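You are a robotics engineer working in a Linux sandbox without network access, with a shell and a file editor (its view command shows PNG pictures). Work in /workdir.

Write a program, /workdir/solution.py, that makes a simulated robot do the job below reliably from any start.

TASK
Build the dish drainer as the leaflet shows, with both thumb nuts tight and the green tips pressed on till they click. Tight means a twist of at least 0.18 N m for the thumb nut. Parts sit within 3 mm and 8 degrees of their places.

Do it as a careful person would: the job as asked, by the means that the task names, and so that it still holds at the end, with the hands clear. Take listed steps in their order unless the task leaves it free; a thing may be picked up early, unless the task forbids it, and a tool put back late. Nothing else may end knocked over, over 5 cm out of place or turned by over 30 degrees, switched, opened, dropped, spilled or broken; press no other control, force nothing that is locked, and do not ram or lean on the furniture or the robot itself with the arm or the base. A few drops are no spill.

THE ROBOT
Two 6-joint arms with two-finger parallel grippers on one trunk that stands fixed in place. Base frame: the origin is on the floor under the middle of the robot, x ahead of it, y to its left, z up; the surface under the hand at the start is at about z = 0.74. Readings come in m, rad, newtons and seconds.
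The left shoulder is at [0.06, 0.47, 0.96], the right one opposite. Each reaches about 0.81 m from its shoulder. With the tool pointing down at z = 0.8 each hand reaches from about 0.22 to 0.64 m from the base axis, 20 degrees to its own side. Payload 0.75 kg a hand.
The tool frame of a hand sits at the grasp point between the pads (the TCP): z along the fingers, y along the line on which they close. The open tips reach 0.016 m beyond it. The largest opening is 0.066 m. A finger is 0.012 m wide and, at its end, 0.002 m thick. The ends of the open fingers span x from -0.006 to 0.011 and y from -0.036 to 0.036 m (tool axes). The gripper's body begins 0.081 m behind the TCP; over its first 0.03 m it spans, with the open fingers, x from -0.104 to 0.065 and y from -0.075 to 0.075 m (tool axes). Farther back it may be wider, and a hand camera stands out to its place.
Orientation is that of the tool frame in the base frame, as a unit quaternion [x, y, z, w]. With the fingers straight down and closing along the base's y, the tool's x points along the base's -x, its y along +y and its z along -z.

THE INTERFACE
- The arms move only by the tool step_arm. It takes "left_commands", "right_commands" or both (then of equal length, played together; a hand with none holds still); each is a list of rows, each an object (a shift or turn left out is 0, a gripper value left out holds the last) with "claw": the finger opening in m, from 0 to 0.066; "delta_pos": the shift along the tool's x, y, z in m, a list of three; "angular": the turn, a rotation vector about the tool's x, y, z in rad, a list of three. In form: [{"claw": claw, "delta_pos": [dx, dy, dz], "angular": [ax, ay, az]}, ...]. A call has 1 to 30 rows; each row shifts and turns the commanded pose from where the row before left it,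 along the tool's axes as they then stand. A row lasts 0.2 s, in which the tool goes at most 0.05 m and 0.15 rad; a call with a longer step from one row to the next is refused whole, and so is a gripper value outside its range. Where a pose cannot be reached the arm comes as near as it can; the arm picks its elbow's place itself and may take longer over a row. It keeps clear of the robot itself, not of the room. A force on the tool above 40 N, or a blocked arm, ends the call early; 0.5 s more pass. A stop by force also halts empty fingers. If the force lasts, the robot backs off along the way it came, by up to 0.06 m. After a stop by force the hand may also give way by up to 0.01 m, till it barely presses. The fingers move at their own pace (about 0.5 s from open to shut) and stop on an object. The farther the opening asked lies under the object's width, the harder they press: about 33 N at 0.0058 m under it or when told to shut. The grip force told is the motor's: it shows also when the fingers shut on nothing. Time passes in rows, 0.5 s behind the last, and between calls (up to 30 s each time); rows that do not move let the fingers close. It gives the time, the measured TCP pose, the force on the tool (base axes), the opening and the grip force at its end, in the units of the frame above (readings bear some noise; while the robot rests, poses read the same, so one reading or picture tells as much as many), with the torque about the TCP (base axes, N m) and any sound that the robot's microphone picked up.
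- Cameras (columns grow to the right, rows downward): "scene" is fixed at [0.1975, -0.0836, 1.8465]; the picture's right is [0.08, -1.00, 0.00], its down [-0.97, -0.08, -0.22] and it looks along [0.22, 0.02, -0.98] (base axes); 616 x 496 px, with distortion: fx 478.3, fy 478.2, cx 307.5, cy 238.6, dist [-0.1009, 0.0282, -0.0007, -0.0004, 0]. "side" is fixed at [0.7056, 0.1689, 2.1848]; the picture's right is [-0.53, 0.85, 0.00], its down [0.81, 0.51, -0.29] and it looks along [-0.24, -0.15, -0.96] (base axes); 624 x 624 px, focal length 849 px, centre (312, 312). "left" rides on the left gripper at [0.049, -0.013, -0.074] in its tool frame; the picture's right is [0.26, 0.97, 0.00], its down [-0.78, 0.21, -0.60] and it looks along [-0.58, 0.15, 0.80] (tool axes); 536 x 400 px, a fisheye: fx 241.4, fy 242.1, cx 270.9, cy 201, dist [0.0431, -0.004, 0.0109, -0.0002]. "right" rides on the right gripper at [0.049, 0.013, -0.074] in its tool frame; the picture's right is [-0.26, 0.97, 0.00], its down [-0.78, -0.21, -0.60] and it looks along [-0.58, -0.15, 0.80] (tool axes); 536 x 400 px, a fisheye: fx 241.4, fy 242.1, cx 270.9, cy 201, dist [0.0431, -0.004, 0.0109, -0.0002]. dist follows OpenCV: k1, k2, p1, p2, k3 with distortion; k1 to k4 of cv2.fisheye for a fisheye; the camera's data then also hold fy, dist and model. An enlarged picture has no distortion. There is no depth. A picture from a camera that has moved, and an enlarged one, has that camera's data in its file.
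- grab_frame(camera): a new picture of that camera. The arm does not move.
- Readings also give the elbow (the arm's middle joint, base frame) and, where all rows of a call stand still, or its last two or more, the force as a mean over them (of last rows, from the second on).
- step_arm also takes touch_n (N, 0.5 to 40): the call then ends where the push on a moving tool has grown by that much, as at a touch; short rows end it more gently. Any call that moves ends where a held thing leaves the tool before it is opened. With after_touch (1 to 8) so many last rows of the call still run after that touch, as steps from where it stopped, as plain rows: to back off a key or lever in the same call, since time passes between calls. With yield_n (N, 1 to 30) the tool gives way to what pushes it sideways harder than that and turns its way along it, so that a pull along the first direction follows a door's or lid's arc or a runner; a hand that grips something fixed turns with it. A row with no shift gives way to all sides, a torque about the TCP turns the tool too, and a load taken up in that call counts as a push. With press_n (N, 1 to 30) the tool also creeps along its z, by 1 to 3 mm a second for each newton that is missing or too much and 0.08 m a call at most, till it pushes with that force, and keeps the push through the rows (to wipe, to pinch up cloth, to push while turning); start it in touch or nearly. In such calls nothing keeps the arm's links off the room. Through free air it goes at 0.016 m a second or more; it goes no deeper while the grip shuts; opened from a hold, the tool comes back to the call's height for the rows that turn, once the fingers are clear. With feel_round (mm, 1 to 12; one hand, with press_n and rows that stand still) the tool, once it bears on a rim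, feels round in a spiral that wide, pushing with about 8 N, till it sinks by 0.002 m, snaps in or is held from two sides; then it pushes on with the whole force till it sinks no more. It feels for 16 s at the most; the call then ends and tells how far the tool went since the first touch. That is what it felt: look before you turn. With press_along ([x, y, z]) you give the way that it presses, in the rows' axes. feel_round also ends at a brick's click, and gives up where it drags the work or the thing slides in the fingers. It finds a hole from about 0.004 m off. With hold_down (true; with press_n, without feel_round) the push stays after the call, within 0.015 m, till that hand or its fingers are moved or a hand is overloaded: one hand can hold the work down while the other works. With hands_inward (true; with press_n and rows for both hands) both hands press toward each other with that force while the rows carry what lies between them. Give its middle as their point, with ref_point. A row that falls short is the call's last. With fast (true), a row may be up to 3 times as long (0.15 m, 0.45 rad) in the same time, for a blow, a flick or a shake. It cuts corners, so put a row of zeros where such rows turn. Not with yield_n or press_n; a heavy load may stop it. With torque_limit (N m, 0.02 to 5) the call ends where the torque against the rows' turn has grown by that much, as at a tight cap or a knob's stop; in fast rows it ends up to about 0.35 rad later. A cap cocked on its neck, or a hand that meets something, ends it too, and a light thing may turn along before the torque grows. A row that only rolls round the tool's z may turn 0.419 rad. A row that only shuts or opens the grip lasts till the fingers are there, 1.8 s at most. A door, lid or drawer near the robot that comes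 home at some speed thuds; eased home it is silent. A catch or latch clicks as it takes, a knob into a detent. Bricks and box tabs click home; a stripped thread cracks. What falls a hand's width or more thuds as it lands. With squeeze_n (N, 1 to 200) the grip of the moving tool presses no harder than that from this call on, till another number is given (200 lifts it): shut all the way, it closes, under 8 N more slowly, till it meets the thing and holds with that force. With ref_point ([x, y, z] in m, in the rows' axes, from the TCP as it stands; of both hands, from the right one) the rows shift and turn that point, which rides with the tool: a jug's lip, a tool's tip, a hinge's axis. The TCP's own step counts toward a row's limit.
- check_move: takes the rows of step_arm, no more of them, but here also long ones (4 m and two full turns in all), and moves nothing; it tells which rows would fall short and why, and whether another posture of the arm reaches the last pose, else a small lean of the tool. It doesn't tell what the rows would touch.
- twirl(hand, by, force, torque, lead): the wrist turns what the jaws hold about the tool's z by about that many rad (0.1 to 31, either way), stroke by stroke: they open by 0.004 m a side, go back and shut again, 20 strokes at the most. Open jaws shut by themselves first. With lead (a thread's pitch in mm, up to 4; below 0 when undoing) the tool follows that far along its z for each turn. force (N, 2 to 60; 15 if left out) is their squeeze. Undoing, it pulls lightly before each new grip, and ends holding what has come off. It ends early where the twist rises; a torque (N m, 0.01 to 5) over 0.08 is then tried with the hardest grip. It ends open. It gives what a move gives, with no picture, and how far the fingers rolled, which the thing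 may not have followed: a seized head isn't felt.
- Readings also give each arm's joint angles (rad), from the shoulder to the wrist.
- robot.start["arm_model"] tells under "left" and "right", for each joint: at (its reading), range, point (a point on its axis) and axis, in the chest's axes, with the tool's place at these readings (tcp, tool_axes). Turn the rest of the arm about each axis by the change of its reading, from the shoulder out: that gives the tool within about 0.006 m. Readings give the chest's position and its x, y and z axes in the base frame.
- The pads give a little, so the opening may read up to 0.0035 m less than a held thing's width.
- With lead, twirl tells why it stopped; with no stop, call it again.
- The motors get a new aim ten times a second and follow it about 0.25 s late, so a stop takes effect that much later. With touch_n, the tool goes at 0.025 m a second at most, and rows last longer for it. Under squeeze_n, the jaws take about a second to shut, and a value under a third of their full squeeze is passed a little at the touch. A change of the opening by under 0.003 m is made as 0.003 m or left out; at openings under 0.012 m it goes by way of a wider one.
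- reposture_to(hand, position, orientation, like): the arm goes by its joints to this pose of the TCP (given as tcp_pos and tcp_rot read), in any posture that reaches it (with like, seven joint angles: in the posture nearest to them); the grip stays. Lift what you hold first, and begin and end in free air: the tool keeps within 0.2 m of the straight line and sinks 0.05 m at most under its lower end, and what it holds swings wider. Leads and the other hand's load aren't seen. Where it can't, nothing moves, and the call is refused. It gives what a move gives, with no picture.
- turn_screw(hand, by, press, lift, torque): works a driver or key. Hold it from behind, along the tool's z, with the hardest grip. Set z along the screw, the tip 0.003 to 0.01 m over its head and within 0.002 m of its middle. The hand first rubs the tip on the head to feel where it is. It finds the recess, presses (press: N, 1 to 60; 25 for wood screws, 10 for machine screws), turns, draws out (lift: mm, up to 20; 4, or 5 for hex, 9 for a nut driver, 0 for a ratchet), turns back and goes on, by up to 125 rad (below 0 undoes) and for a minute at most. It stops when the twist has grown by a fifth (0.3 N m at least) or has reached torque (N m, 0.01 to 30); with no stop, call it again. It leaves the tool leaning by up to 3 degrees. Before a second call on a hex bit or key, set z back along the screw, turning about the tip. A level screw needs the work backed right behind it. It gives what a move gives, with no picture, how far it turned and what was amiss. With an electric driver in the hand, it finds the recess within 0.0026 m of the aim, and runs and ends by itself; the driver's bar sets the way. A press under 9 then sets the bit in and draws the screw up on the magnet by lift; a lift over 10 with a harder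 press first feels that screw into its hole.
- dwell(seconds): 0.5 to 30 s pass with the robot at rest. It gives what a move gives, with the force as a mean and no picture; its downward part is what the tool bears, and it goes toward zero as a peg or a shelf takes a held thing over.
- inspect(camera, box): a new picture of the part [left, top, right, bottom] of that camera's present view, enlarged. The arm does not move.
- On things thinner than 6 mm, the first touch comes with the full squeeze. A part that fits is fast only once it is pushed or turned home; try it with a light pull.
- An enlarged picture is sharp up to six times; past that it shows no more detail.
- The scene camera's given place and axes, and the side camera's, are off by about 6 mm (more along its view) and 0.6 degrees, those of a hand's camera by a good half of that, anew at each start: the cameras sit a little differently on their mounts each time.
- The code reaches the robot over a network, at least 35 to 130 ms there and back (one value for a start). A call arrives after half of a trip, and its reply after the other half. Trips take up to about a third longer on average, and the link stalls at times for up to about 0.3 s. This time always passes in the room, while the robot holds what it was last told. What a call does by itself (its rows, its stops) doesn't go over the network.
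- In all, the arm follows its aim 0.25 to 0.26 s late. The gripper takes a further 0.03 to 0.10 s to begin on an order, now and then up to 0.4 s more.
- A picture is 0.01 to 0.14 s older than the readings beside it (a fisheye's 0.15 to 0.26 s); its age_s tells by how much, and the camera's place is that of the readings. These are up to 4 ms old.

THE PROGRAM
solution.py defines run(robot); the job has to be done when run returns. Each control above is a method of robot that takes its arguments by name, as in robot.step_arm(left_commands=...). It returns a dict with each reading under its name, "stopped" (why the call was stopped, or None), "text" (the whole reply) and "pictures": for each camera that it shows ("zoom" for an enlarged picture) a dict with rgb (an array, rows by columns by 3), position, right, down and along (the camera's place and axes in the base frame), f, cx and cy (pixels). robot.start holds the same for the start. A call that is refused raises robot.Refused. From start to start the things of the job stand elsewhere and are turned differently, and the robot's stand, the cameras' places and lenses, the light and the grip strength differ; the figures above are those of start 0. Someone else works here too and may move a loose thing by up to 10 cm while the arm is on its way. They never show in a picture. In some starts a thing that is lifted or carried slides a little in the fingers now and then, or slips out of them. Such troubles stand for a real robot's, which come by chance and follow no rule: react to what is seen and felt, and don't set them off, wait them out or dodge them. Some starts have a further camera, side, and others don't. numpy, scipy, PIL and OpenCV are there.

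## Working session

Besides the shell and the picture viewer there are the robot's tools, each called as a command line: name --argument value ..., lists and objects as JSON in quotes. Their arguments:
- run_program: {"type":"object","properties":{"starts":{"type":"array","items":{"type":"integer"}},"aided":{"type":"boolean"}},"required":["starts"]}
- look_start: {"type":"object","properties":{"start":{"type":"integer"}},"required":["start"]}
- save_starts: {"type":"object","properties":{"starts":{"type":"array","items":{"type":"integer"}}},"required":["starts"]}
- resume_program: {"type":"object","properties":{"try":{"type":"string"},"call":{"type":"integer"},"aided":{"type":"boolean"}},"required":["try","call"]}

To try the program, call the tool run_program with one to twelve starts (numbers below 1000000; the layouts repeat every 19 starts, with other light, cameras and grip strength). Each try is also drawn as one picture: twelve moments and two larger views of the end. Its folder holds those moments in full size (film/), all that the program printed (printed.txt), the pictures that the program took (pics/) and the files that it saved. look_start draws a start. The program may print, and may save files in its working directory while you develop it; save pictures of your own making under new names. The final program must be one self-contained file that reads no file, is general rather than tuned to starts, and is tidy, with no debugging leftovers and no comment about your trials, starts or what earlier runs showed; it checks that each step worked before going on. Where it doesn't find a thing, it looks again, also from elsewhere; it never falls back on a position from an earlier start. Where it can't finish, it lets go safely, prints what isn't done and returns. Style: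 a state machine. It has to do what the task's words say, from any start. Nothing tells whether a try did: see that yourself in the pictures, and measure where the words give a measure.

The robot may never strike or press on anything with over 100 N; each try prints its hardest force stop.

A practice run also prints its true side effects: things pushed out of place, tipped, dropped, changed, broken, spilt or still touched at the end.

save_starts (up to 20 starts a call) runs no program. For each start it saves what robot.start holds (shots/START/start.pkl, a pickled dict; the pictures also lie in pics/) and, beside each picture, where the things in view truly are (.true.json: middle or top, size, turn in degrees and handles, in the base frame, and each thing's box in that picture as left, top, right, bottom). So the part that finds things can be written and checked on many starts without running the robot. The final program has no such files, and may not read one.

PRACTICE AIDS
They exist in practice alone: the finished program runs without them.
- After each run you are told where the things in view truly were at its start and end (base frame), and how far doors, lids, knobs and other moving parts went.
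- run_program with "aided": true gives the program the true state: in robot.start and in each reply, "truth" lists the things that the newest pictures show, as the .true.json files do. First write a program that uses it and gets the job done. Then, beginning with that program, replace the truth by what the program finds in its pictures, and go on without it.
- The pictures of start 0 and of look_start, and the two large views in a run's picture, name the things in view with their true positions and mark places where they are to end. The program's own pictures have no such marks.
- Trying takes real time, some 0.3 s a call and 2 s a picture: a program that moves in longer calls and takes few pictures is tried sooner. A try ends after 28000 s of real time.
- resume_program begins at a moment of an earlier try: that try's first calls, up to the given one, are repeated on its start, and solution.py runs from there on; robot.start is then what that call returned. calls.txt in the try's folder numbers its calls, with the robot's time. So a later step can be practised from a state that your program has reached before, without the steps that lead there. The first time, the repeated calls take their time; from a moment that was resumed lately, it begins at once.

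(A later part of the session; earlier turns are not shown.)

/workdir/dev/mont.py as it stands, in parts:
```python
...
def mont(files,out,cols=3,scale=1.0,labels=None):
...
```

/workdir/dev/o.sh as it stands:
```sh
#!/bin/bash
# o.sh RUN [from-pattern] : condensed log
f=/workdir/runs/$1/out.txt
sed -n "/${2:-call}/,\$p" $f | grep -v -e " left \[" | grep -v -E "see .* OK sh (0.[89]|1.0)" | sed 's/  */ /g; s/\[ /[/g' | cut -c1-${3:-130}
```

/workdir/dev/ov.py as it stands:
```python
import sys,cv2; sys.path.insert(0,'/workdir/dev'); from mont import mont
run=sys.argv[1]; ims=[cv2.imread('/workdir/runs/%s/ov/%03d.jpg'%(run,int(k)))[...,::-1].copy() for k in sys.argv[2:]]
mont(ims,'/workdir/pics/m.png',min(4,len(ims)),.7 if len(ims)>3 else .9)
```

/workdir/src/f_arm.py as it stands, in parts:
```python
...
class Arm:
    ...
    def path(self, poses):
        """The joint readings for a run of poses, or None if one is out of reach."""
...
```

run_program --starts '[2,3,5,6,7,8,9,10]'

```text
start 2: the program ran to its end; ended at 1242 s after 756 calls; force stops 0; side effects: none; picture: runs/030_start2/film.png
truly, at the start (base frame, m): dish drainer base middle [0.4, 0.008, 0.752], turned -83.0 degrees; plate hoop middle [0.381, 0.426, 0.793], turned -94.0 degrees; plate hoop middle [0.378, 0.382, 0.793], turned -94.0 degrees; plate hoop middle [0.375, 0.338, 0.793], turned -94.0 degrees; plate hoop middle [0.372, 0.294, 0.793], turned -94.0 degrees; plate hoop middle [0.369, 0.25, 0.793], turned -94.0 degrees; bottle peg middle [0.333, -0.23, 0.801], turned -90.0 degrees; bottle peg middle [0.395, -0.23, 0.801], turned -90.0 degrees; bottle peg middle [0.457, -0.23, 0.801], turned -90.0 degrees; bottle peg middle [0.519, -0.23, 0.801], turned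 -90.0 degrees; rail post middle [0.528, -0.345, 0.818], turned -90.0 degrees; rail post middle [0.468, -0.345, 0.818], turned -90.0 degrees; cloth rail middle [0.428, -0.405, 0.774], turned 0.0 degrees; cutlery cup middle [0.518, 0.382, 0.8], turned -94.0 degrees; cup divider middle [0.508, 0.267, 0.795], turned -4.0 degrees; peg tip middle [0.323, -0.287, 0.771], turned -90.0 degrees
truly, at the end (base frame, m): dish drainer base middle [0.399, 0.006, 0.752], turned -84.0 degrees; plate hoop middle [0.353, 0.148, 0.795], turned -84.0 degrees; plate hoop middle [0.357, 0.11, 0.795], turned -84.0 degrees; plate hoop middle [0.36, 0.078, 0.795], turned -84.0 degrees; plate hoop middle [0.365, 0.042, 0.795], turned -84.0 degrees; plate hoop middle [0.368, 0.008, 0.795], turned -84.0 degrees; bottle peg middle [0.331, -0.132, 0.803], turned -82.0 degrees; bottle peg middle [0.323, -0.052, 0.803], turned -56.0 degrees; bottle peg middle [0.398, -0.124, 0.803], turned -72.0 degrees; bottle peg middle [0.389, -0.045, 0.803], turned -72.0 degrees; rail post middle [0.487, -0.019, 0.82], turned 4.0 degrees; rail post middle [0.467, 0.165, 0.82], turned -86.0 degrees; cloth rail middle [0.477, 0.072, 0.878], turned 97.0 degrees; cutlery cup middle [0.476, -0.101, 0.787], turned -84.0 degrees; cup divider middle [0.476, -0.101, 0.802], turned -84.0 degrees; peg tip middle [0.331, -0.132, 0.859], turned -67.0 degrees

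start 3: the program ran to its end; ended at 946 s after 568 calls; force stops 0; side effects: dryer base is still touched; picture: runs/030_start3/film.png
truly, at the start (base frame, m): dish drainer base middle [0.466, 0.003, 0.752], turned -91.0 degrees; plate hoop middle [0.368, 0.415, 0.793], turned -90.0 degrees; plate hoop middle [0.368, 0.371, 0.793], turned -90.0 degrees; plate hoop middle [0.368, 0.327, 0.793], turned -90.0 degrees; plate hoop middle [0.368, 0.283, 0.793], turned -90.0 degrees; plate hoop middle [0.368, 0.239, 0.793], turned -90.0 degrees; bottle peg middle [0.315, -0.236, 0.801], turned -94.0 degrees; bottle peg middle [0.377, -0.24, 0.801], turned -94.0 degrees; bottle peg middle [0.438, -0.244, 0.801], turned -94.0 degrees; bottle peg middle [0.5, -0.247, 0.801], turned -94.0 degrees; rail post middle [0.502, -0.363, 0.818], turned -94.0 degrees; rail post middle [0.442, -0.359, 0.818], turned -94.0 degrees; cloth rail middle [0.399, -0.416, 0.774], turned -4.0 degrees; cutlery cup middle [0.508, 0.38, 0.8], turned -90.0 degrees; cup divider middle [0.505, 0.265, 0.795], turned 0.0 degrees; peg tip middle [0.301, -0.292, 0.771], turned -94.0 degrees
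truly, at the end (base frame, m): dish drainer base middle [0.467, 0.004, 0.752], turned -92.0 degrees; plate hoop middle [0.444, 0.15, 0.795], turned -93.0 degrees; plate hoop middle [0.442, 0.115, 0.795], turned -93.0 degrees; plate hoop middle [0.44, 0.08, 0.795], turned -92.0 degrees; plate hoop middle [0.438, 0.046, 0.795], turned -92.0 degrees; plate hoop middle [0.437, 0.01, 0.795], turned -93.0 degrees; bottle peg middle [0.315, -0.236, 0.801], turned -94.0 degrees; bottle peg middle [0.377, -0.24, 0.801], turned -94.0 degrees; bottle peg middle [0.438, -0.244, 0.801], turned -94.0 degrees; bottle peg middle [0.5, -0.247, 0.801], turned -94.0 degrees; rail post middle [0.551, -0.034, 0.82], turned -4.0 degrees; rail post middle [0.558, 0.15, 0.82], turned -94.0 degrees; cloth rail middle [0.556, 0.058, 0.878], turned 88.0 degrees; cutlery cup middle [0.529, -0.113, 0.787], turned -92.0 degrees; cup divider middle [0.528, -0.113, 0.802], turned -93.0 degrees; peg tip middle [0.301, -0.292, 0.771], turned -94.0 degrees

start 5: the program ran to its end; ended at 401 s after 245 calls; force stops 0; side effects: none; picture: runs/030_start5/film.png
truly, at the start (base frame, m): dish drainer base middle [0.45, 0.0, 0.752], turned -95.0 degrees; plate hoop middle [0.368, 0.415, 0.793], turned -90.0 degrees; plate hoop middle [0.368, 0.371, 0.793], turned -90.0 degrees; plate hoop middle [0.368, 0.327, 0.793], turned -90.0 degrees; plate hoop middle [0.368, 0.283, 0.793], turned -90.0 degrees; plate hoop middle [0.368, 0.239, 0.793], turned -90.0 degrees; bottle peg middle [0.333, -0.25, 0.801], turned -89.0 degrees; bottle peg middle [0.395, -0.25, 0.801], turned -89.0 degrees; bottle peg middle [0.457, -0.249, 0.801], turned -89.0 degrees; bottle peg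 middle [0.519, -0.248, 0.801], turned -89.0 degrees; rail post middle [0.53, -0.363, 0.818], turned -89.0 degrees; rail post middle [0.47, -0.364, 0.818], turned -89.0 degrees; cloth rail middle [0.431, -0.424, 0.774], turned 1.0 degrees; cutlery cup middle [0.508, 0.38, 0.8], turned -90.0 degrees; cup divider middle [0.505, 0.265, 0.795], turned 0.0 degrees; peg tip middle [0.324, -0.308, 0.771], turned -89.0 degrees
truly, at the end (base frame, m): dish drainer base middle [0.356, -0.023, 0.752], turned -99.0 degrees; plate hoop middle [0.368, 0.415, 0.793], turned -90.0 degrees; plate hoop middle [0.368, 0.371, 0.793], turned -90.0 degrees; plate hoop middle [0.368, 0.327, 0.793], turned -90.0 degrees; plate hoop middle [0.368, 0.283, 0.793], turned -90.0 degrees; plate hoop middle [0.368, 0.239, 0.793], turned -90.0 degrees; bottle peg middle [0.333, -0.25, 0.801], turned -89.0 degrees; bottle peg middle [0.395, -0.25, 0.801], turned -89.0 degrees; bottle peg middle [0.457, -0.249, 0.801], turned -89.0 degrees; bottle peg middle [0.519, -0.248, 0.801], turned -89.0 degrees; rail post middle [0.436, -0.071, 0.82], turned -9.0 degrees; rail post middle [0.462, 0.113, 0.82], turned -101.0 degrees; cloth rail middle [0.451, 0.021, 0.878], turned 82.0 degrees; cutlery cup middle [0.508, 0.38, 0.8], turned -90.0 degrees; cup divider middle [0.505, 0.265, 0.795], turned 0.0 degrees; peg tip middle [0.324, -0.308, 0.771], turned -89.0 degrees

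start 6: the program ran to its end; ended at 1228 s after 762 calls; force stops 0; side effects: none; picture: runs/030_start6/film.png
truly, at the start (base frame, m): dish drainer base middle [0.443, -0.111, 0.752], turned -89.0 degrees; plate hoop middle [0.418, 0.319, 0.793], turned -87.0 degrees; plate hoop middle [0.42, 0.275, 0.793], turned -87.0 degrees; plate hoop middle [0.423, 0.231, 0.793], turned -87.0 degrees; plate hoop middle [0.425, 0.187, 0.793], turned -87.0 degrees; plate hoop middle [0.428, 0.143, 0.793], turned -87.0 degrees; bottle peg middle [0.377, -0.343, 0.801], turned -87.0 degrees; bottle peg middle [0.439, -0.34, 0.801], turned -87.0 degrees; bottle peg middle [0.501, -0.336, 0.801], turned -87.0 degrees; bottle peg middle [0.562, -0.333, 0.801], turned -87.0 degrees; rail post middle [0.578, -0.447, 0.818], turned -87.0 degrees; rail post middle [0.518, -0.45, 0.818], turned -87.0 degrees; cloth rail middle [0.481, -0.512, 0.774], turned 3.0 degrees; cutlery cup middle [0.56, 0.292, 0.8], turned -87.0 degrees; cup divider middle [0.563, 0.177, 0.795], turned 3.0 degrees; peg tip middle [0.37, -0.401, 0.771], turned -87.0 degrees
truly, at the end (base frame, m): dish drainer base middle [0.443, -0.107, 0.752], turned -89.0 degrees; plate hoop middle [0.409, 0.035, 0.795], turned -89.0 degrees; plate hoop middle [0.41, 0.0, 0.795], turned -89.0 degrees; plate hoop middle [0.411, -0.032, 0.795], turned -88.0 degrees; plate hoop middle [0.411, -0.067, 0.795], turned -88.0 degrees; plate hoop middle [0.412, -0.102, 0.795], turned -89.0 degrees; bottle peg middle [0.364, -0.238, 0.803], turned -56.0 degrees; bottle peg middle [0.362, -0.158, 0.803], turned -56.0 degrees; bottle peg middle [0.431, -0.237, 0.803], turned -72.0 degrees; bottle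 peg middle [0.429, -0.157, 0.803], turned -57.0 degrees; rail post middle [0.529, -0.14, 0.82], turned -92.0 degrees; rail post middle [0.525, 0.045, 0.82], turned -92.0 degrees; cloth rail middle [0.526, -0.047, 0.878], turned 92.0 degrees; cutlery cup middle [0.511, -0.22, 0.787], turned -89.0 degrees; cup divider middle [0.511, -0.221, 0.802], turned -89.0 degrees; peg tip middle [0.364, -0.238, 0.859], turned -56.0 degrees

start 7: the program ran to its end; ended at 183 s after 117 calls; force stops 0; side effects: dryer post0 is still touched; picture: runs/030_start7/film.png
truly, at the start (base frame, m): dish drainer base middle [0.447, -0.104, 0.752], turned -94.0 degrees; plate hoop middle [0.418, 0.315, 0.793], turned -90.0 degrees; plate hoop middle [0.418, 0.271, 0.793], turned -90.0 degrees; plate hoop middle [0.418, 0.227, 0.793], turned -90.0 degrees; plate hoop middle [0.418, 0.183, 0.793], turned -90.0 degrees; plate hoop middle [0.418, 0.139, 0.793], turned -90.0 degrees; bottle peg middle [0.381, -0.348, 0.801], turned -90.0 degrees; bottle peg middle [0.443, -0.348, 0.801], turned -90.0 degrees; bottle peg middle [0.505, -0.348, 0.801], turned -90.0 degrees; bottle peg middle [0.567, -0.348, 0.801], turned -90.0 degrees; rail post middle [0.576, -0.463, 0.818], turned -90.0 degrees; rail post middle [0.516, -0.463, 0.818], turned -90.0 degrees; cloth rail middle [0.476, -0.523, 0.774], turned 0.0 degrees; cutlery cup middle [0.558, 0.28, 0.8], turned -90.0 degrees; cup divider middle [0.555, 0.165, 0.795], turned 0.0 degrees; peg tip middle [0.371, -0.405, 0.771], turned -90.0 degrees
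truly, at the end (base frame, m): dish drainer base middle [0.345, -0.076, 0.752], turned -92.0 degrees; plate hoop middle [0.418, 0.315, 0.793], turned -90.0 degrees; plate hoop middle [0.418, 0.271, 0.793], turned -90.0 degrees; plate hoop middle [0.418, 0.227, 0.793], turned -90.0 degrees; plate hoop middle [0.418, 0.183, 0.793], turned -90.0 degrees; plate hoop middle [0.418, 0.139, 0.793], turned -90.0 degrees; bottle peg middle [0.381, -0.348, 0.801], turned -90.0 degrees; bottle peg middle [0.443, -0.348, 0.801], turned -90.0 degrees; bottle peg middle [0.505, -0.348, 0.801], turned -90.0 degrees; bottle peg middle [0.567, -0.348, 0.801], turned -90.0 degrees; rail post middle [0.431, -0.113, 0.82], turned -90.0 degrees; rail post middle [0.434, 0.072, 0.82], turned -1.0 degrees; cloth rail middle [0.476, -0.523, 0.774], turned 0.0 degrees; cutlery cup middle [0.558, 0.28, 0.8], turned -90.0 degrees; cup divider middle [0.555, 0.165, 0.795], turned 0.0 degrees; peg tip middle [0.371, -0.405, 0.771], turned -90.0 degrees

start 8: the program ran to its end; ended at 1285 s after 775 calls; force stops 0; side effects: none; picture: runs/030_start8/film.png
truly, at the start (base frame, m): dish drainer base middle [0.45, -0.046, 0.752], turned -83.0 degrees; plate hoop middle [0.418, 0.365, 0.793], turned -90.0 degrees; plate hoop middle [0.418, 0.321, 0.793], turned -90.0 degrees; plate hoop middle [0.418, 0.277, 0.793], turned -90.0 degrees; plate hoop middle [0.418, 0.233, 0.793], turned -90.0 degrees; plate hoop middle [0.418, 0.189, 0.793], turned -90.0 degrees; bottle peg middle [0.383, -0.28, 0.801], turned -90.0 degrees; bottle peg middle [0.445, -0.28, 0.801], turned -90.0 degrees; bottle peg middle [0.507, -0.28, 0.801], turned -90.0 degrees; bottle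 peg middle [0.569, -0.28, 0.801], turned -90.0 degrees; rail post middle [0.578, -0.395, 0.818], turned -90.0 degrees; rail post middle [0.518, -0.395, 0.818], turned -90.0 degrees; cloth rail middle [0.478, -0.455, 0.774], turned 0.0 degrees; cutlery cup middle [0.558, 0.33, 0.8], turned -90.0 degrees; cup divider middle [0.555, 0.215, 0.795], turned 0.0 degrees; peg tip middle [0.373, -0.337, 0.771], turned -90.0 degrees
truly, at the end (base frame, m): dish drainer base middle [0.453, -0.051, 0.752], turned -84.0 degrees; plate hoop middle [0.409, 0.091, 0.795], turned -84.0 degrees; plate hoop middle [0.412, 0.059, 0.795], turned -84.0 degrees; plate hoop middle [0.416, 0.021, 0.795], turned -84.0 degrees; plate hoop middle [0.419, -0.011, 0.795], turned -84.0 degrees; plate hoop middle [0.422, -0.049, 0.795], turned -84.0 degrees; bottle peg middle [0.385, -0.188, 0.803], turned -73.0 degrees; bottle peg middle [0.377, -0.108, 0.803], turned -70.0 degrees; bottle peg middle [0.451, -0.181, 0.803], turned -87.0 degrees; bottle peg middle [0.444, -0.102, 0.803], turned -53.0 degrees; rail post middle [0.541, -0.077, 0.82], turned 2.0 degrees; rail post middle [0.524, 0.107, 0.82], turned -87.0 degrees; cloth rail middle [0.533, 0.015, 0.878], turned 95.0 degrees; cutlery cup middle [0.529, -0.158, 0.787], turned -84.0 degrees; cup divider middle [0.529, -0.159, 0.802], turned -85.0 degrees; peg tip middle [0.384, -0.188, 0.859], turned -81.0 degrees

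start 9: the program ran to its end; ended at 246 s after 140 calls; force stops 0; side effects: dryer knob0 is still touched; picture: runs/030_start9/film.png
truly, at the start (base frame, m): dish drainer base middle [0.416, 0.001, 0.752], turned -93.0 degrees; plate hoop middle [0.393, 0.428, 0.793], turned -98.0 degrees; plate hoop middle [0.387, 0.384, 0.793], turned -98.0 degrees; plate hoop middle [0.38, 0.34, 0.793], turned -98.0 degrees; plate hoop middle [0.374, 0.297, 0.793], turned -98.0 degrees; plate hoop middle [0.367, 0.253, 0.793], turned -98.0 degrees; bottle peg middle [0.311, -0.251, 0.801], turned -90.0 degrees; bottle peg middle [0.373, -0.251, 0.801], turned -90.0 degrees; bottle peg middle [0.435, -0.251, 0.801], turned -90.0 degrees; bottle peg middle [0.497, -0.251, 0.801], turned -90.0 degrees; rail post middle [0.506, -0.366, 0.818], turned -90.0 degrees; rail post middle [0.446, -0.366, 0.818], turned -90.0 degrees; cloth rail middle [0.406, -0.426, 0.774], turned 0.0 degrees; cutlery cup middle [0.527, 0.372, 0.8], turned -98.0 degrees; cup divider middle [0.507, 0.259, 0.795], turned -8.0 degrees; peg tip middle [0.301, -0.308, 0.771], turned -90.0 degrees
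truly, at the end (base frame, m): dish drainer base middle [0.372, -0.02, 0.752], turned -103.0 degrees; plate hoop middle [0.393, 0.428, 0.793], turned -98.0 degrees; plate hoop middle [0.387, 0.384, 0.793], turned -98.0 degrees; plate hoop middle [0.38, 0.34, 0.793], turned -98.0 degrees; plate hoop middle [0.374, 0.297, 0.793], turned -98.0 degrees; plate hoop middle [0.367, 0.253, 0.793], turned -98.0 degrees; bottle peg middle [0.311, -0.251, 0.801], turned -90.0 degrees; bottle peg middle [0.373, -0.251, 0.801], turned -90.0 degrees; bottle peg middle [0.435, -0.251, 0.801], turned -90.0 degrees; bottle peg middle [0.497, -0.251, 0.801], turned -90.0 degrees; rail post middle [0.448, -0.073, 0.82], turned -13.0 degrees; rail post middle [0.488, 0.108, 0.82], turned -102.0 degrees; cloth rail middle [0.467, 0.018, 0.878], turned 77.0 degrees; cutlery cup middle [0.527, 0.372, 0.8], turned -98.0 degrees; cup divider middle [0.507, 0.259, 0.795], turned -8.0 degrees; peg tip middle [0.301, -0.308, 0.771], turned -90.0 degrees

start 10: the program ran to its end; ended at 1248 s after 781 calls; force stops 0; side effects: dryer tip2 is still touched; picture: runs/030_start10/film.png
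truly, at the start (base frame, m): dish drainer base middle [0.449, -0.042, 0.752], turned -93.0 degrees; plate hoop middle [0.37, 0.366, 0.793], turned -83.0 degrees; plate hoop middle [0.375, 0.323, 0.793], turned -83.0 degrees; plate hoop middle [0.381, 0.279, 0.793], turned -83.0 degrees; plate hoop middle [0.386, 0.235, 0.793], turned -83.0 degrees; plate hoop middle [0.392, 0.192, 0.793], turned -83.0 degrees; bottle peg middle [0.34, -0.305, 0.801], turned -90.0 degrees; bottle peg middle [0.402, -0.305, 0.801], turned -90.0 degrees; bottle peg middle [0.464, -0.305, 0.801], turned -90.0 degrees; bottle peg middle [0.526, -0.304, 0.801], turned -90.0 degrees; rail post middle [0.536, -0.419, 0.818], turned -90.0 degrees; rail post middle [0.476, -0.419, 0.818], turned -90.0 degrees; cloth rail middle [0.436, -0.48, 0.774], turned 0.0 degrees; cutlery cup middle [0.513, 0.349, 0.8], turned -83.0 degrees; cup divider middle [0.524, 0.234, 0.795], turned 7.0 degrees; peg tip middle [0.331, -0.362, 0.771], turned -90.0 degrees
truly, at the end (base frame, m): dish drainer base middle [0.453, -0.043, 0.752], turned -93.0 degrees; plate hoop middle [0.431, 0.103, 0.795], turned -93.0 degrees; plate hoop middle [0.429, 0.068, 0.795], turned -93.0 degrees; plate hoop middle [0.427, 0.033, 0.795], turned -93.0 degrees; plate hoop middle [0.425, -0.002, 0.795], turned -93.0 degrees; plate hoop middle [0.423, -0.037, 0.795], turned -93.0 degrees; bottle peg middle [0.365, -0.169, 0.803], turned -75.0 degrees; bottle peg middle [0.369, -0.089, 0.803], turned -63.0 degrees; bottle peg middle [0.436, -0.168, 0.803], turned -59.0 degrees; bottle peg middle [0.436, -0.092, 0.803], turned -78.0 degrees; rail post middle [0.536, -0.083, 0.82], turned -6.0 degrees; rail post middle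 [0.546, 0.102, 0.82], turned -96.0 degrees; cloth rail middle [0.542, 0.01, 0.878], turned 87.0 degrees; cutlery cup middle [0.512, -0.161, 0.787], turned -93.0 degrees; cup divider middle [0.512, -0.162, 0.802], turned -93.0 degrees; peg tip middle [0.331, -0.362, 0.771], turned -90.0 degrees
```

```bash
cd /workdir; for s in 2 3 5 6 7 8 9 10; do echo "#### $s"; f=runs/030_start$s/out.txt; grep -E "TEXT| NO " $f | grep -v -E "snap|torque grew" | sed 's/  */ /g; s/\[ /[/g' | cut -c1-170 | head -12; grep "== call" $f | tail -1; tail -2 $f | cut -c1-200; done
```

```text
#### 2
1241 == call 756 None 
1241 == call 756 choose tip
1241 == call 756 None 
#### 3
946 TEXT step_arm ['stopped in row 2 (right hand): the arm was blocked; the commanded pose is now the measured one']
901 == call 533 choose hoop
lib.Setback: stopped in row 2 (right hand): the arm was blocked; the commanded pose is now the measured one

#### 5
401 see 065 r thumb nut NO sh 0.01 d [-0.1 -0.3 -0.2] [-0. 0. 0.] k0 [0.01 0.01]
389 == call 240 fetch thumb nut
lib.Setback: the thumb nut is not where it was

#### 6
164 see 032 r post NO sh 0.42 d [-0. -0.8 -0.7] [1.5 0. -0.1] k0 [0.42 0.44 0.2 ]
1227 == call 762 None 
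1227 == call 762 choose tip
1227 == call 762 None 
#### 7
162 == call 99 push_home post
lib.Setback: the post does not go home

#### 8
1284 == call 775 None 
1284 == call 775 choose tip
1284 == call 775 None 
#### 9
246 == call 140 start_nut thumb nut
lib.Setback: the left hand found no free way

#### 10
1055 see 203 r peg NO sh 0.38 d [1.1 -1.5 0.5] [-1. -0.6 -0.3]
1215 see 252 r peg NO sh 0.33 d [2.7 -3.8 -1.4] [-2.9 -1.9 -1.3]
1245 see 265 r tip NO sh 0.41 d [-1. -2.2 -3.9] [-4.1 0.9 0.5] k2 [0.08 0.37 0.41]
1248 see 266 r tip NO sh 0.39 d [-1. -2.2 -3.7] [-0.8 0.2 0. ] k1 [0.09 0.39 0.4 ]
1221 == call 757 push_home tip
lib.Setback: the tip does not go home
```

```bash
cd /workdir; for s in 2 3 5 6 7 8 9 10; do d=runs/030_start$s; echo $s $(stat -c %y $d/snap/0000.pkl | cut -c12-19) $(stat -c %y $d/out.txt | cut -c12-19) $(stat -c %y $d/film.png | cut -c12-19) $(ls $d/pics | grep -c png) $(du -sm $d | cut -f1); done; nproc; ls runs/030_start2/pics | head -30 | tr '\n' ' '; echo; dev/o.sh 030_start3 "call 533" 150 | head -20; grep -A14 "call 533" runs/030_start3/out.txt | tail -0;  tail -22 runs/030_start3/out.txt | head -12 | sed 's/  */ /g' | cut -c1-170
```

```text
2 17:38:14 18:17:57 00:00:00 257 699
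3 17:38:09 18:07:23 00:00:00 161 416
5 17:37:26 17:50:47 00:00:00 64 160
6 17:37:27 18:18:34 00:00:00 252 680
7 17:38:08 17:43:25 00:00:00 41 78
8 17:38:15 18:19:04 00:00:00 258 687
9 17:37:24 17:44:39 00:00:00 54 133
10 17:37:24 18:18:51 00:00:00 251 623
2
000_left.json 000_left.png 000_right.json 000_right.png 000_scene.json 000_scene.png 000_side.json 000_side.png 005_left.json 005_left.png 007_left.json 007_left.png 010_left.json 010_left.png 012_left.json 012_left.png 015_left.json 015_left.png 019_right.json 019_right.png 021_right.json 021_right.png 024_right.json 024_right.png 026_right.json 026_right.png 029_right.json 029_right.png 031_right.json 031_right.png 
901 == call 533 choose hoop
910 see 170 r base OK sh 0.71 d [-0.2 -0.2 -0.5] [0. 0. -0.1] k0 [0.71 0.78 0.77 0.77]
915 pins [0.08 -0.34 -1.06] [-1.5 -1.9 -0.4]
916 width 0.058 21.2
946 TEXT step_arm ['stopped in row 2 (right hand): the arm was blocked; the commanded pose is now the measured one']
946 Traceback (most recent call last):
 File "/workdir/dev/dbg.py", line 129, in guard
 try: f()
 ~^^
 File "/workdir/dev/dbg.py", line 126, in go
 state=s.job.step(state) if hasattr(s.job,'step') else state()
 ~~~~~^^
 File "/workdir/dev/lib.py", line 1219, in choose
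 self.shift_base(self.home)
 ~~~~~~~~~~~~~~~^^^^^^^^^^^
 File "/workdir/dev/lib.py", line 1201, in shift_base
 arm.send([(arm.aim + aim) / 2, aim])
 ~~~~~~~~^^^^^^^^^^^^^^^^^^^^^^^^^^^^
 File "/workdir/dev/lib.py", line 774, in send
 return self.play(rows, **options)
944 left [ 3.2 -7.47 -0. -0. -0. 6.74] [ 0.1 -5.7 -0.6] 0.058 [ 49.62 -14.7 -14.11 1.63 -2.24 -194.75]
946 TEXT step_arm ['stopped in row 2 (right hand): the arm was blocked; the commanded pose is now the measured one']
946 Traceback (most recent call last):
 File "/workdir/dev/dbg.py", line 129, in guard
 try: f()
 ~^^
 File "/workdir/dev/dbg.py", line 126, in go
 state=s.job.step(state) if hasattr(s.job,'step') else state()
 ~~~~~^^
 File "/workdir/dev/lib.py", line 1219, in choose
 self.shift_base(self.home)
 ~~~~~~~~~~~~~~~^^^^^^^^^^^
```

```bash
cd /workdir; sed -n '/call 8[0-9] lean_in/,$p' runs/030_start7/out.txt | sed 's/  */ /g; s/\[ /[/g' | cut -c1-150 | head -40; echo; sed -n '/call 74[0-9] fetch/,$p' runs/030_start10/out.txt | sed 's/  */ /g; s/\[ /[/g' | cut -c1-150 | head -45
```

```text
1197 == call 743 fetch tip
1197 grasp [-0.39 1.45 19. ] 0
1204 see 249 r tip OK sh 0.94 d [-0. 0.4 -0.4] [0.4 0.6 -0.7]
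1207 at [0.32 -0.37 0.23 -0.11 -0.01 0. ]
1209 width 19.5 32.8 [-0.5 -0.3 0.8]
1211 see 250 r tip OK sh 0.88 d [0. 0.8 -0.2] [0.1 -0.4 0.4]
1211 held [-0.31 0.59 -0.25 -0.13 0.09 0.59] 19.5
1211 == call 750 lower_in tip
1215 see 251 r base OK sh 0.63 d [-0.4 0.5 -0. ] [-0. -0. 0.1] k0 [0.63 0.64 0.63 0.64]
1215 see 252 r peg NO sh 0.33 d [2.7 -3.8 -1.4] [-2.9 -1.9 -1.3]
1218 see 253 r tip OK sh 0.70 d [-0. 0. -0.1] [-0.1 -0. 0.1] k0 [0.7 0.7 0.72]
1218 hover [0.53 -0.82 6.93] [0.12 -0.15 -0.04]
1221 see 254 r tip OK sh 0.78 d [0. -0. 0.] [-0. -0.2 0.2] k0 [0.78 0.78]
1221 down [1.51 -0.93 -4.48] [0.24 -0.41 -0.42] 0
1221 == call 757 push_home tip
1223 see 255 r tip OK sh 0.79 d [-0. 0. -0.] [-0. -0.1 0.3] k0 [0.79 0.79]
1223 home 3 [3.64 -1.14 -6.41] [1.2 -0.2 11.4]
1226 see 256 r tip OK sh 0.81 d [-0. 0. -0.1] [-0.1 0.1 -0.1]
1226 home 3 [3.03 -0.91 -7.49] [-3.2 -1.3 10.9]
1228 see 257 r tip OK sh 0.81 d [-0. 0. -0.] [-0. -0.1 0.2]
1228 home 3 [1.14 -0.64 -8.11] [-3.2 -2.5 9.8]
1230 see 258 r tip OK sh 0.78 d [-0. 0. -0.] [-0.1 0. -0. ] k0 [0.78 0.78]
1230 home 7 [1.48 -0.77 -9.08] [-3.7 -4.6 12.7]
1232 see 259 r tip OK sh 0.82 d [-0. 0. 0.] [-0. -0. 0.]
1232 home 11 [0.85 -0.87 -10.16] [-2.2 -3.2 15. ]
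1234 see 260 r tip OK sh 0.83 d [-0. -0. -0.] [-0.1 0. 0. ]
1234 home 11 [-0.96 -0.75 -11.02] [-3.6 -3.4 11.8]
1237 see 261 r tip OK sh 0.81 d [-0. 0. -0.] [-0. -0. 0.]
1237 home 15 [-0.83 -0.83 -11.39] [-5.3 -5.2 10.6]
1239 see 262 r tip OK sh 0.82 d [0. 0. 0.] [0. -0. -0.]
1239 home 19 [-1. -0.88 -11.36] [-1.7 -1.7 13.7]
1241 see 263 r tip OK sh 0.82 d [-0. 0. 0.] [-0.1 0.1 -0. ]
1241 home 23 [-0.66 -0.87 -11.6 ] [-3.7 -3.7 16.3]
1243 see 264 r tip OK sh 0.82 d [-0. 0. -0.] [-0.2 0.1 0. ]
1243 home 27 [-0.45 -0.86 -11.62] [-3.2 -2.5 18.1]
1245 see 265 r tip NO sh 0.41 d [-1. -2.2 -3.9] [-4.1 0.9 0.5] k2 [0.08 0.37 0.41]
1245 home 31 [-2.71 -0.84 -17.43] [-5.6 -4.3 19.1]
1248 see 266 r tip NO sh 0.39 d [-1. -2.2 -3.7] [-0.8 0.2 0. ] k1 [0.09 0.39 0.4 ]
1248 home 31 [-3.1 -0.81 -17.58] [1.1 -0.6 7.8]
1248 Traceback (most recent call last):
 File "/workdir/dev/dbg.py", line 129, in guard
 try: f()
 ~^^
 File "/workdir/dev/dbg.py", line 126, in go
 state=s.job.step(state) if hasattr(s.job,'step') else state()
```

```bash
cd /workdir; sed -n '/ 9[0-9] lean_in/,$p' runs/030_start7/out.txt | sed 's/  */ /g; s/\[ /[/g' | cut -c1-150 | head -30;  echo; grep -n -A16 "lean_in peg" runs/030_start10/out.txt | sed -n '35,75p' | sed 's/  */ /g; s/\[ /[/g' | cut -c1-140 | grep -v "see"; grep -E "seated" runs/030_start10/out.txt | tail -7;  python3 dev/ov.py 030_start10 203 252 253 265
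```

```text
144 == call 90 lean_in post
151 see 028 r base OK sh 0.98 d [-0.2 0.4 0.6] [-0. -0.1 0. ]
151 see 029 r base OK sh 1.00 d [0.7 0.5 0.3] [-0.1 0.1 -0.1]
151 see 030 r post OK sh 0.80 d [0.2 0.5 -0.9] [0. 0. 0.2] k0 [0.8 0.78]
154 see 031 r post OK sh 0.72 d [-0.1 -0. 0. ] [0. -0. -0.] k0 [0.72 0.72 0.72]
154 hover [-0.6 -2.32 6.69]
157 down [-0.42 -1.61 -1.14]
160 drag [-0.18 -0.46 -2.81]
162 see 032 r post OK sh 0.52 d [-0.2 -0.1 -0. ] [0.2 -0.3 -0.2] k0 [0.52 0.52 0.46]
162 right [-0.57 -0.75 -10.02] 0
162 == call 99 push_home post
165 see 033 r post OK sh 0.53 d [-0.2 -0.3 -0.3] [0.4 -0.2 -0.2] k0 [0.53 0.56 0.08]
165 home 3 [-0.58 -0.91 -17.49] [-0.7 -2.2 8.3]
167 see 034 r post OK sh 0.67 d [0.3 13.2 -16.9] [-0.4 0.1 0. ] k2 [0.5 0.5 0.67]
167 home 3 [0.34 -0.31 3.87] [6.2 4.9 0.3]
169 see 035 r post OK sh 0.57 d [-0.6 -1.8 1.2] [2.1 -0.9 -0.7] k0 [0.57 0.55 0.54]
169 home 7 [1.19 0.12 1.37] [-2.8 -2.7 17.8]
172 see 036 r post OK sh 0.53 d [-0.5 -0.8 -0.9] [2.4 -1. -0.5] k0 [0.53 0.54 0.58]
172 home 7 [1.16 -0.26 1.06] [-5. -5.6 19.6]
174 see 037 r post OK sh 0.73 d [0.6 16. -14.5] [5.3 -2.5 -0. ] k2 [0.5 0.55 0.73]
174 home 11 [4.62 -1.52 21.72] [-1.7 -2. 22.1]
176 see 038 r post OK sh 0.60 d [-0.4 -0.7 0.1] [1.7 -0.7 -0.3] k0 [0.6 0.61 0.68]
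176 home 15 [5.68 -1.85 19.89] [-0.2 -2.5 22.5]
178 see 039 r post OK sh 0.70 d [-2.4 -17.7 7.7] [8.5 -1.6 -1.1] k2 [0.55 0.57 0.7 ]
178 home 15 [-0.89 -0.95 0.22] [-0.9 -1.6 23.4]
181 see 040 r post OK sh 0.69 d [-0.4 -0.6 -1.8] [4.6 -0.9 -0.5] k0 [0.69 0.7 0.65]
181 home 15 [1.87 -1.32 -0.87] [-2.1 -3.1 22.4]
183 see 041 r post OK sh 0.87 d [-0.5 -0. -0.6] [1.8 -1.4 -0.5]
183 home 15 [4.55 -2.4 -1.39] [-3.4 -4.8 23.3]
183 Traceback (most recent call last):

549-1050 home 3 [-1.54 0.65 -19.35] [7.9 6. -2.2]
--
562:1070 == call 651 lean_in peg
567-1078 hover [-0.75 -2.06 7.13]
568-1081 down [1.32 -2.11 0.76]
569-1083 drag [-0.39 -0.17 -2.76]
571-1086 right [-0.22 -0.54 -8.61] 0
572-1086 == call 660 push_home peg
574-1088 home 3 [1.21 -1.02 -16.35] [2.6 3. 10.1]
576-1090 home 3 [0.37 -0.94 -16.36] [-2.9 -5.2 4.4]
577-1090 == call 664 let_go peg
--
589:1111 == call 676 lean_in peg
594-1117 hover [-2.83 -0.9 9.75]
595-1120 down [0.67 -0.65 -1.69]
596-1123 drag [-0.11 -0.49 -1.9 ]
598-1125 right [-0.5 -0.04 -7.68] 0
599-1125 == call 685 push_home peg
601-1128 home 3 [1.13 -0.74 -11.78] [-3.8 -4.5 11.8]
603-1130 home 3 [9.44 -2.11 12.4 ] [-0.4 -1.5 15.6]
605-1132 home 7 [-1.9 -0.41 5.92] [-0.4 -1.1 19.5]
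893 seated [-0.59 -0.25 -0.74 -0.13  0.09  0.09]
929 seated [-0.88 -0.17 -0.92 -0.25  0.15  0.14]
1013 seated [-0.15 -0.11 -0.11  0.17  0.04  0.14]
1055 seated [ 0. -0.  0.  0.  0.  0.]
1096 seated [-0.05 -0.26 -0.81  0.04  0.01 -0.06]
1158 seated [-1.5  -0.36 -1.07 -0.18 -0.02 -0.16]
1197 seated [-0.02  0.6   0.45 -0.16 -0.06  0.04]
```

View /workdir/pics/m.png

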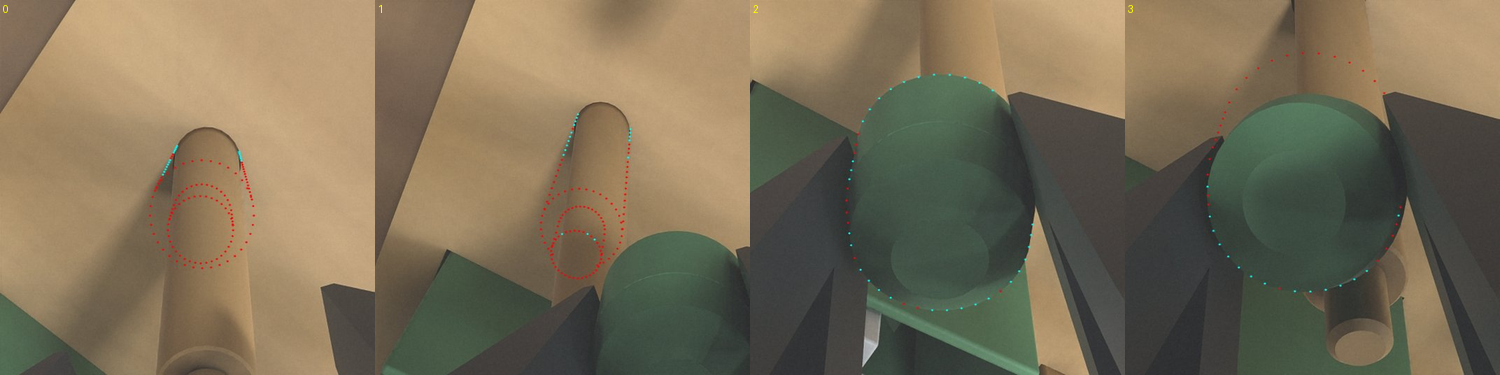

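```bash
cd /workdir; awk '$1>=1013 && $1<=1056' runs/030_start10/out.txt | sed 's/  */ /g; s/\[ /[/g' | cut -c1-130; echo; for s in 2 3 5 6 7 8 9 10; do echo "## $s"; grep -E "see .* k[123] " runs/030_start$s/out.txt | sed 's/  */ /g; s/\[ /[/g' | cut -c1-120 | head -9; done
```

```text
1013 see 190 r base OK sh 0.67 d [-0. 0. -0.1] [-0. 0. -0.1] k0 [0.67 0.71 0.71 0.71]
1013 see 191 r peg OK sh 0.62 d [0.2 -0.2 -0. ] [-0.2 0. -0.2]
1013 seated [-0.15 -0.11 -0.11 0.17 0.04 0.14]
1013 == call 617 choose peg
1013 == call 617 fetch peg
1013 grasp [-1.25 2.17 66. ] 0
1020 see 192 r peg OK sh 0.93 d [0.3 0.1 0.1] [-0.3 0.1 -0.2]
1024 at [1.15 0.24 0.17 -0.06 -0.13 0.13]
1026 width 12.6 32.1 [4.5 2. -0.2]
1028 see 193 r peg OK sh 1.00 d [0.3 1.1 -1. ] [-1.2 -0.5 0.4]
1028 held [1.13 0.58 -1.17 0.6 -0.98 0.72] 12.6
1028 == call 624 lean_in peg
1031 see 194 r base OK sh 0.81 d [-1. 1. 0.1] [-0. -0.1 0.2]
1031 see 195 r base OK sh 1.00 d [0.4 0.3 0.1] [-0. -0. -0.]
1031 see 196 r peg OK sh 0.83 d [0. 0.4 -0.5] [0.2 -0.1 0.3]
1034 see 197 r peg OK sh 0.82 d [-0.4 -15. 16.7] [-11.8 -2.7 8.2] k2 [0.63 0.63 0.82]
1034 hover [3.1 -6.7 -14.59]
1038 down [-3.38 -1.81 -2.89]
1040 drag [0.48 11.29 -4.19]
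1042 see 198 r peg OK sh 0.71 d [0.2 0.5 -0.6] [-0.7 0.2 -0.1] k0 [0.71 0.73 0.73]
1042 right [-1.28 1.29 -10.17] 0
1042 == call 633 push_home peg
1045 see 199 r peg OK sh 0.67 d [-0. -0.1 0.2] [2.3 -0.3 -0.2] k0 [0.67 0.67 0.51]
1045 home 3 [-0.35 -0.57 -15.65] [-4.4 -3.8 7.1]
1048 see 200 r peg OK sh 0.53 d [-0. -0.4 -0.6] [1.8 -0.2 -0.1] k0 [0.53 0.51 0.55]
1048 home 3 [-2.2 1.16 -19.49] [5.8 4.5 1. ]
1050 see 201 r peg OK sh 0.47 d [-0. -0.3 -0.4] [1.1 -0.1 -0.1] k0 [0.47 0.45 0.49]
1050 home 3 [-1.54 0.65 -19.35] [7.9 6. -2.2]
1050 == call 639 let_go peg
1055 see 202 r base OK sh 0.72 d [-0.9 0.5 -0. ] [-0. -0.1 0.1] k0 [0.72 0.73 0.73 0.73]
1055 see 203 r peg NO sh 0.38 d [1.1 -1.5 0.5] [-1. -0.6 -0.3]
1055 seated [0. -0. 0. 0. 0. 0.]
1055 == call 644 choose peg
1055 == call 644 fetch peg
1055 grasp [-1.25 2.17 66. ] 0

## 2
384 see 064 l base OK sh 0.64 d [-0.2 1.3 1. ] [-0. 0.8 -1. ] k1 [0.48 0.64 0.64 0.64]
1073 see 213 r peg OK sh 0.68 d [0.1 0.3 0.3] [3.5 -0.6 -0.8] k1 [0.51 0.68 0.67]
## 3
410 see 066 r thumb nut OK sh 0.75 d [1. -0.1 -0.5] [-0.8 1. 0.3] k1 [0.65 0.75 0.66]
## 5
389 see 063 l base OK sh 0.63 d [-1.2 2.5 2. ] [-0. 0.7 -0.8] k1 [0.49 0.63 0.63 0.64]
## 6
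617 see 094 l divider OK sh 0.82 d [-1.8 -0.9 -4.6] [0.7 1.3 -2.5] k1 [0.72 0.82]
883 see 167 r base OK sh 0.78 d [0.2 -2.4 -1.7] [-0. 0. -0.] k1 [0.64 0.78 0.78]
1012 see 194 r base OK sh 0.86 d [-1.2 -0.4 -0.3] [-0. 0.1 -0.2] k1 [0.77 0.86]
1065 see 210 r peg OK sh 0.51 d [-0.1 0.3 -0.3] [2.7 -0.9 -0.3] k1 [0.42 0.51 0.51]
## 7
167 see 034 r post OK sh 0.67 d [0.3 13.2 -16.9] [-0.4 0.1 0. ] k2 [0.5 0.5 0.67]
174 see 037 r post OK sh 0.73 d [0.6 16. -14.5] [5.3 -2.5 -0. ] k2 [0.5 0.55 0.73]
178 see 039 r post OK sh 0.70 d [-2.4 -17.7 7.7] [8.5 -1.6 -1.1] k2 [0.55 0.57 0.7 ]
## 8
260 see 055 l thumb nut OK sh 0.74 d [0.8 0.4 1.6] [2.5 1.4 0. ] k1 [0.63 0.74 0.73]
716 see 113 r base OK sh 0.78 d [-0.6 0.4 1.5] [-0. -0.7 0.3] k1 [0.6 0.78 0.78]
1106 see 214 r base OK sh 0.76 d [-1.6 0.2 -0.5] [-0.1 0.1 0. ] k1 [0.65 0.76 0.76 0.78]
1111 see 217 r peg OK sh 0.79 d [-0.6 -13.6 13.9] [-9.7 -1.4 5.9] k2 [0.59 0.7 0.79]
1119 see 218 r peg OK sh 0.81 d [0. -0.6 0. ] [-3.3 0.7 -0. ] k1 [0.62 0.81]
## 9
133 see 030 r post OK sh 0.88 d [-0.1 -2. 4.5] [-0.9 -0.6 0.1] k1 [0.77 0.88]
147 see 033 r post OK sh 0.74 d [-0.3 -1.3 1.6] [-2.3 1. 0.7] k1 [0.6 0.74 0.67]
149 see 034 r post OK sh 0.87 d [0. -1.6 2.6] [3.2 -1. 0.6] k1 [0.77 0.87]
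## 10
1034 see 197 r peg OK sh 0.82 d [-0.4 -15. 16.7] [-11.8 -2.7 8.2] k2 [0.63 0.63 0.82]
1117 see 220 r peg OK sh 0.56 d [0.2 2.8 -2.6] [4. -1.3 0.6] k1 [0.47 0.56 0.49]
1125 see 221 r peg OK sh 0.67 d [-0.2 -0.9 -1.1] [-1.3 1.2 -0.4] k1 [0.52 0.67 0.68]
1130 see 223 r peg OK sh 0.62 d [0.8 16.9 -17.4] [-7.2 -0.6 2.4] k2 [0.5 0.52 0.62]
1132 see 224 r peg OK sh 0.82 d [-0.5 -7.5 1.6] [8.4 -2.4 2.6] k1 [0.52 0.82]
1135 see 225 r peg OK sh 0.71 d [-0.5 -2.7 0.4] [5.6 -1.1 -0.9] k1 [0.59 0.71 0.61]
1137 see 226 r peg OK sh 0.65 d [-0.7 -1.2 -1.9] [4.7 -1.2 -0.9] k1 [0.45 0.65 0.55]
1245 see 265 r tip NO sh 0.41 d [-1. -2.2 -3.9] [-4.1 0.9 0.5] k2 [0.08 0.37 0.41]
1248 see 266 r tip NO sh 0.39 d [-1. -2.2 -3.7] [-0.8 0.2 0. ] k1 [0.09 0.39 0.4 ]
```

```bash
cd /workdir; awk '$1>=1100 && $1<=1150' runs/030_start8/out.txt | sed 's/  */ /g; s/\[ /[/g' | cut -c1-110; python3 - <<'E'
import sys,cv2; sys.path.insert(0,'/workdir/dev'); from mont import mont
ims=[cv2.imread('/workdir/runs/%s/ov/%03d.jpg'%(r,k))[...,::-1].copy() for r,ks in (('030_start10',(196,197,198,201)),('030_start8',(216,217,218,219))) for k in ks]
mont(ims,'/workdir/pics/m.png',4,.75)
E
```

```text
1100 at [1.16 0.99 0.05 0.27 -0.21 -0.12]
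1101 width 12.6 32.6 [-1. -0.2 -0.1]
1103 see 213 r peg OK sh 1.00 d [0.5 0.5 -1.7] [-1.3 -0.6 0.2]
1103 held [1.95 0.55 -1.54 0.8 -0.95 0.4 ] 12.6
1103 == call 647 lean_in peg
1106 see 214 r base OK sh 0.76 d [-1.6 0.2 -0.5] [-0.1 0.1 0. ] k1 [0.65 0.76 0.76 0.78]
1106 see 215 r base OK sh 0.96 d [0.5 0.3 0. ] [-0. -0. 0.]
1106 see 216 r peg OK sh 0.72 d [0.1 0.2 -0.1] [0.1 -0.1 0.3] k0 [0.72 0.75 0.75]
1111 see 217 r peg OK sh 0.79 d [-0.6 -13.6 13.9] [-9.7 -1.4 5.9] k2 [0.59 0.7 0.79]
1111 hover [1.08 -6.76 -12.1 ]
1114 down [-1.82 -2.37 -3.78]
1116 drag [-0.81 7.21 -3.01]
1119 see 218 r peg OK sh 0.81 d [0. -0.6 0. ] [-3.3 0.7 -0. ] k1 [0.62 0.81]
1119 right [1.35 0.12 -8.98] 0
1119 == call 656 push_home peg
1121 see 219 r peg OK sh 0.68 d [0.4 -2.1 5. ] [2.5 -0.2 -0.4] k0 [0.68 0.68 0.64]
1121 home 3 [-2.91 0.56 -23.62] [-0.7 -0.5 6.1]
1124 see 220 r peg OK sh 0.71 d [-0.3 -2. 0.8] [0.5 -0.1 -0.1] k0 [0.71 0.67 0.64]
1124 home 3 [-1.49 -0.01 -20.9 ] [4. 3.3 -3.1]
1124 == call 660 let_go peg
1129 see 221 r base OK sh 0.71 d [-0.1 0.7 0. ] [-0. -0. 0.1] k0 [0.71 0.71 0.71 0.71]
1129 see 222 r peg OK sh 0.73 d [0.4 0.1 0.4] [0.5 0.2 0.1]
1129 seated [-0.41 -0.38 -0.36 -0.5 0. -0. ]
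1129 == call 665 choose peg
1129 == call 665 fetch tip
1129 grasp [-0.39 1.45 19. ] 0
1135 see 223 r tip OK sh 0.99 d [-0.4 0.5 -0.4] [0.3 0.5 -0.8]
1139 at [0.47 0.2 1.45 -0.03 -0.1 -0.03]
1140 width 19.7 33.1 [2.6 0.3 0. ]
1143 see 224 r tip OK sh 0.85 d [0.1 0.9 -0.2] [0. -0.1 -1.2]
1143 held [0.75 0.44 0.74 0.7 0.52 -0.97] 19.7
1143 == call 672 lower_in tip
1147 see 225 r base OK sh 0.71 d [0.2 -0.3 -0. ] [0. 0.1 -0. ] k0 [0.71 0.72 0.72 0.72]
1147 see 226 r peg OK sh 0.79 d [0. 0.6 -0. ] [-0. 0. -0.]
```

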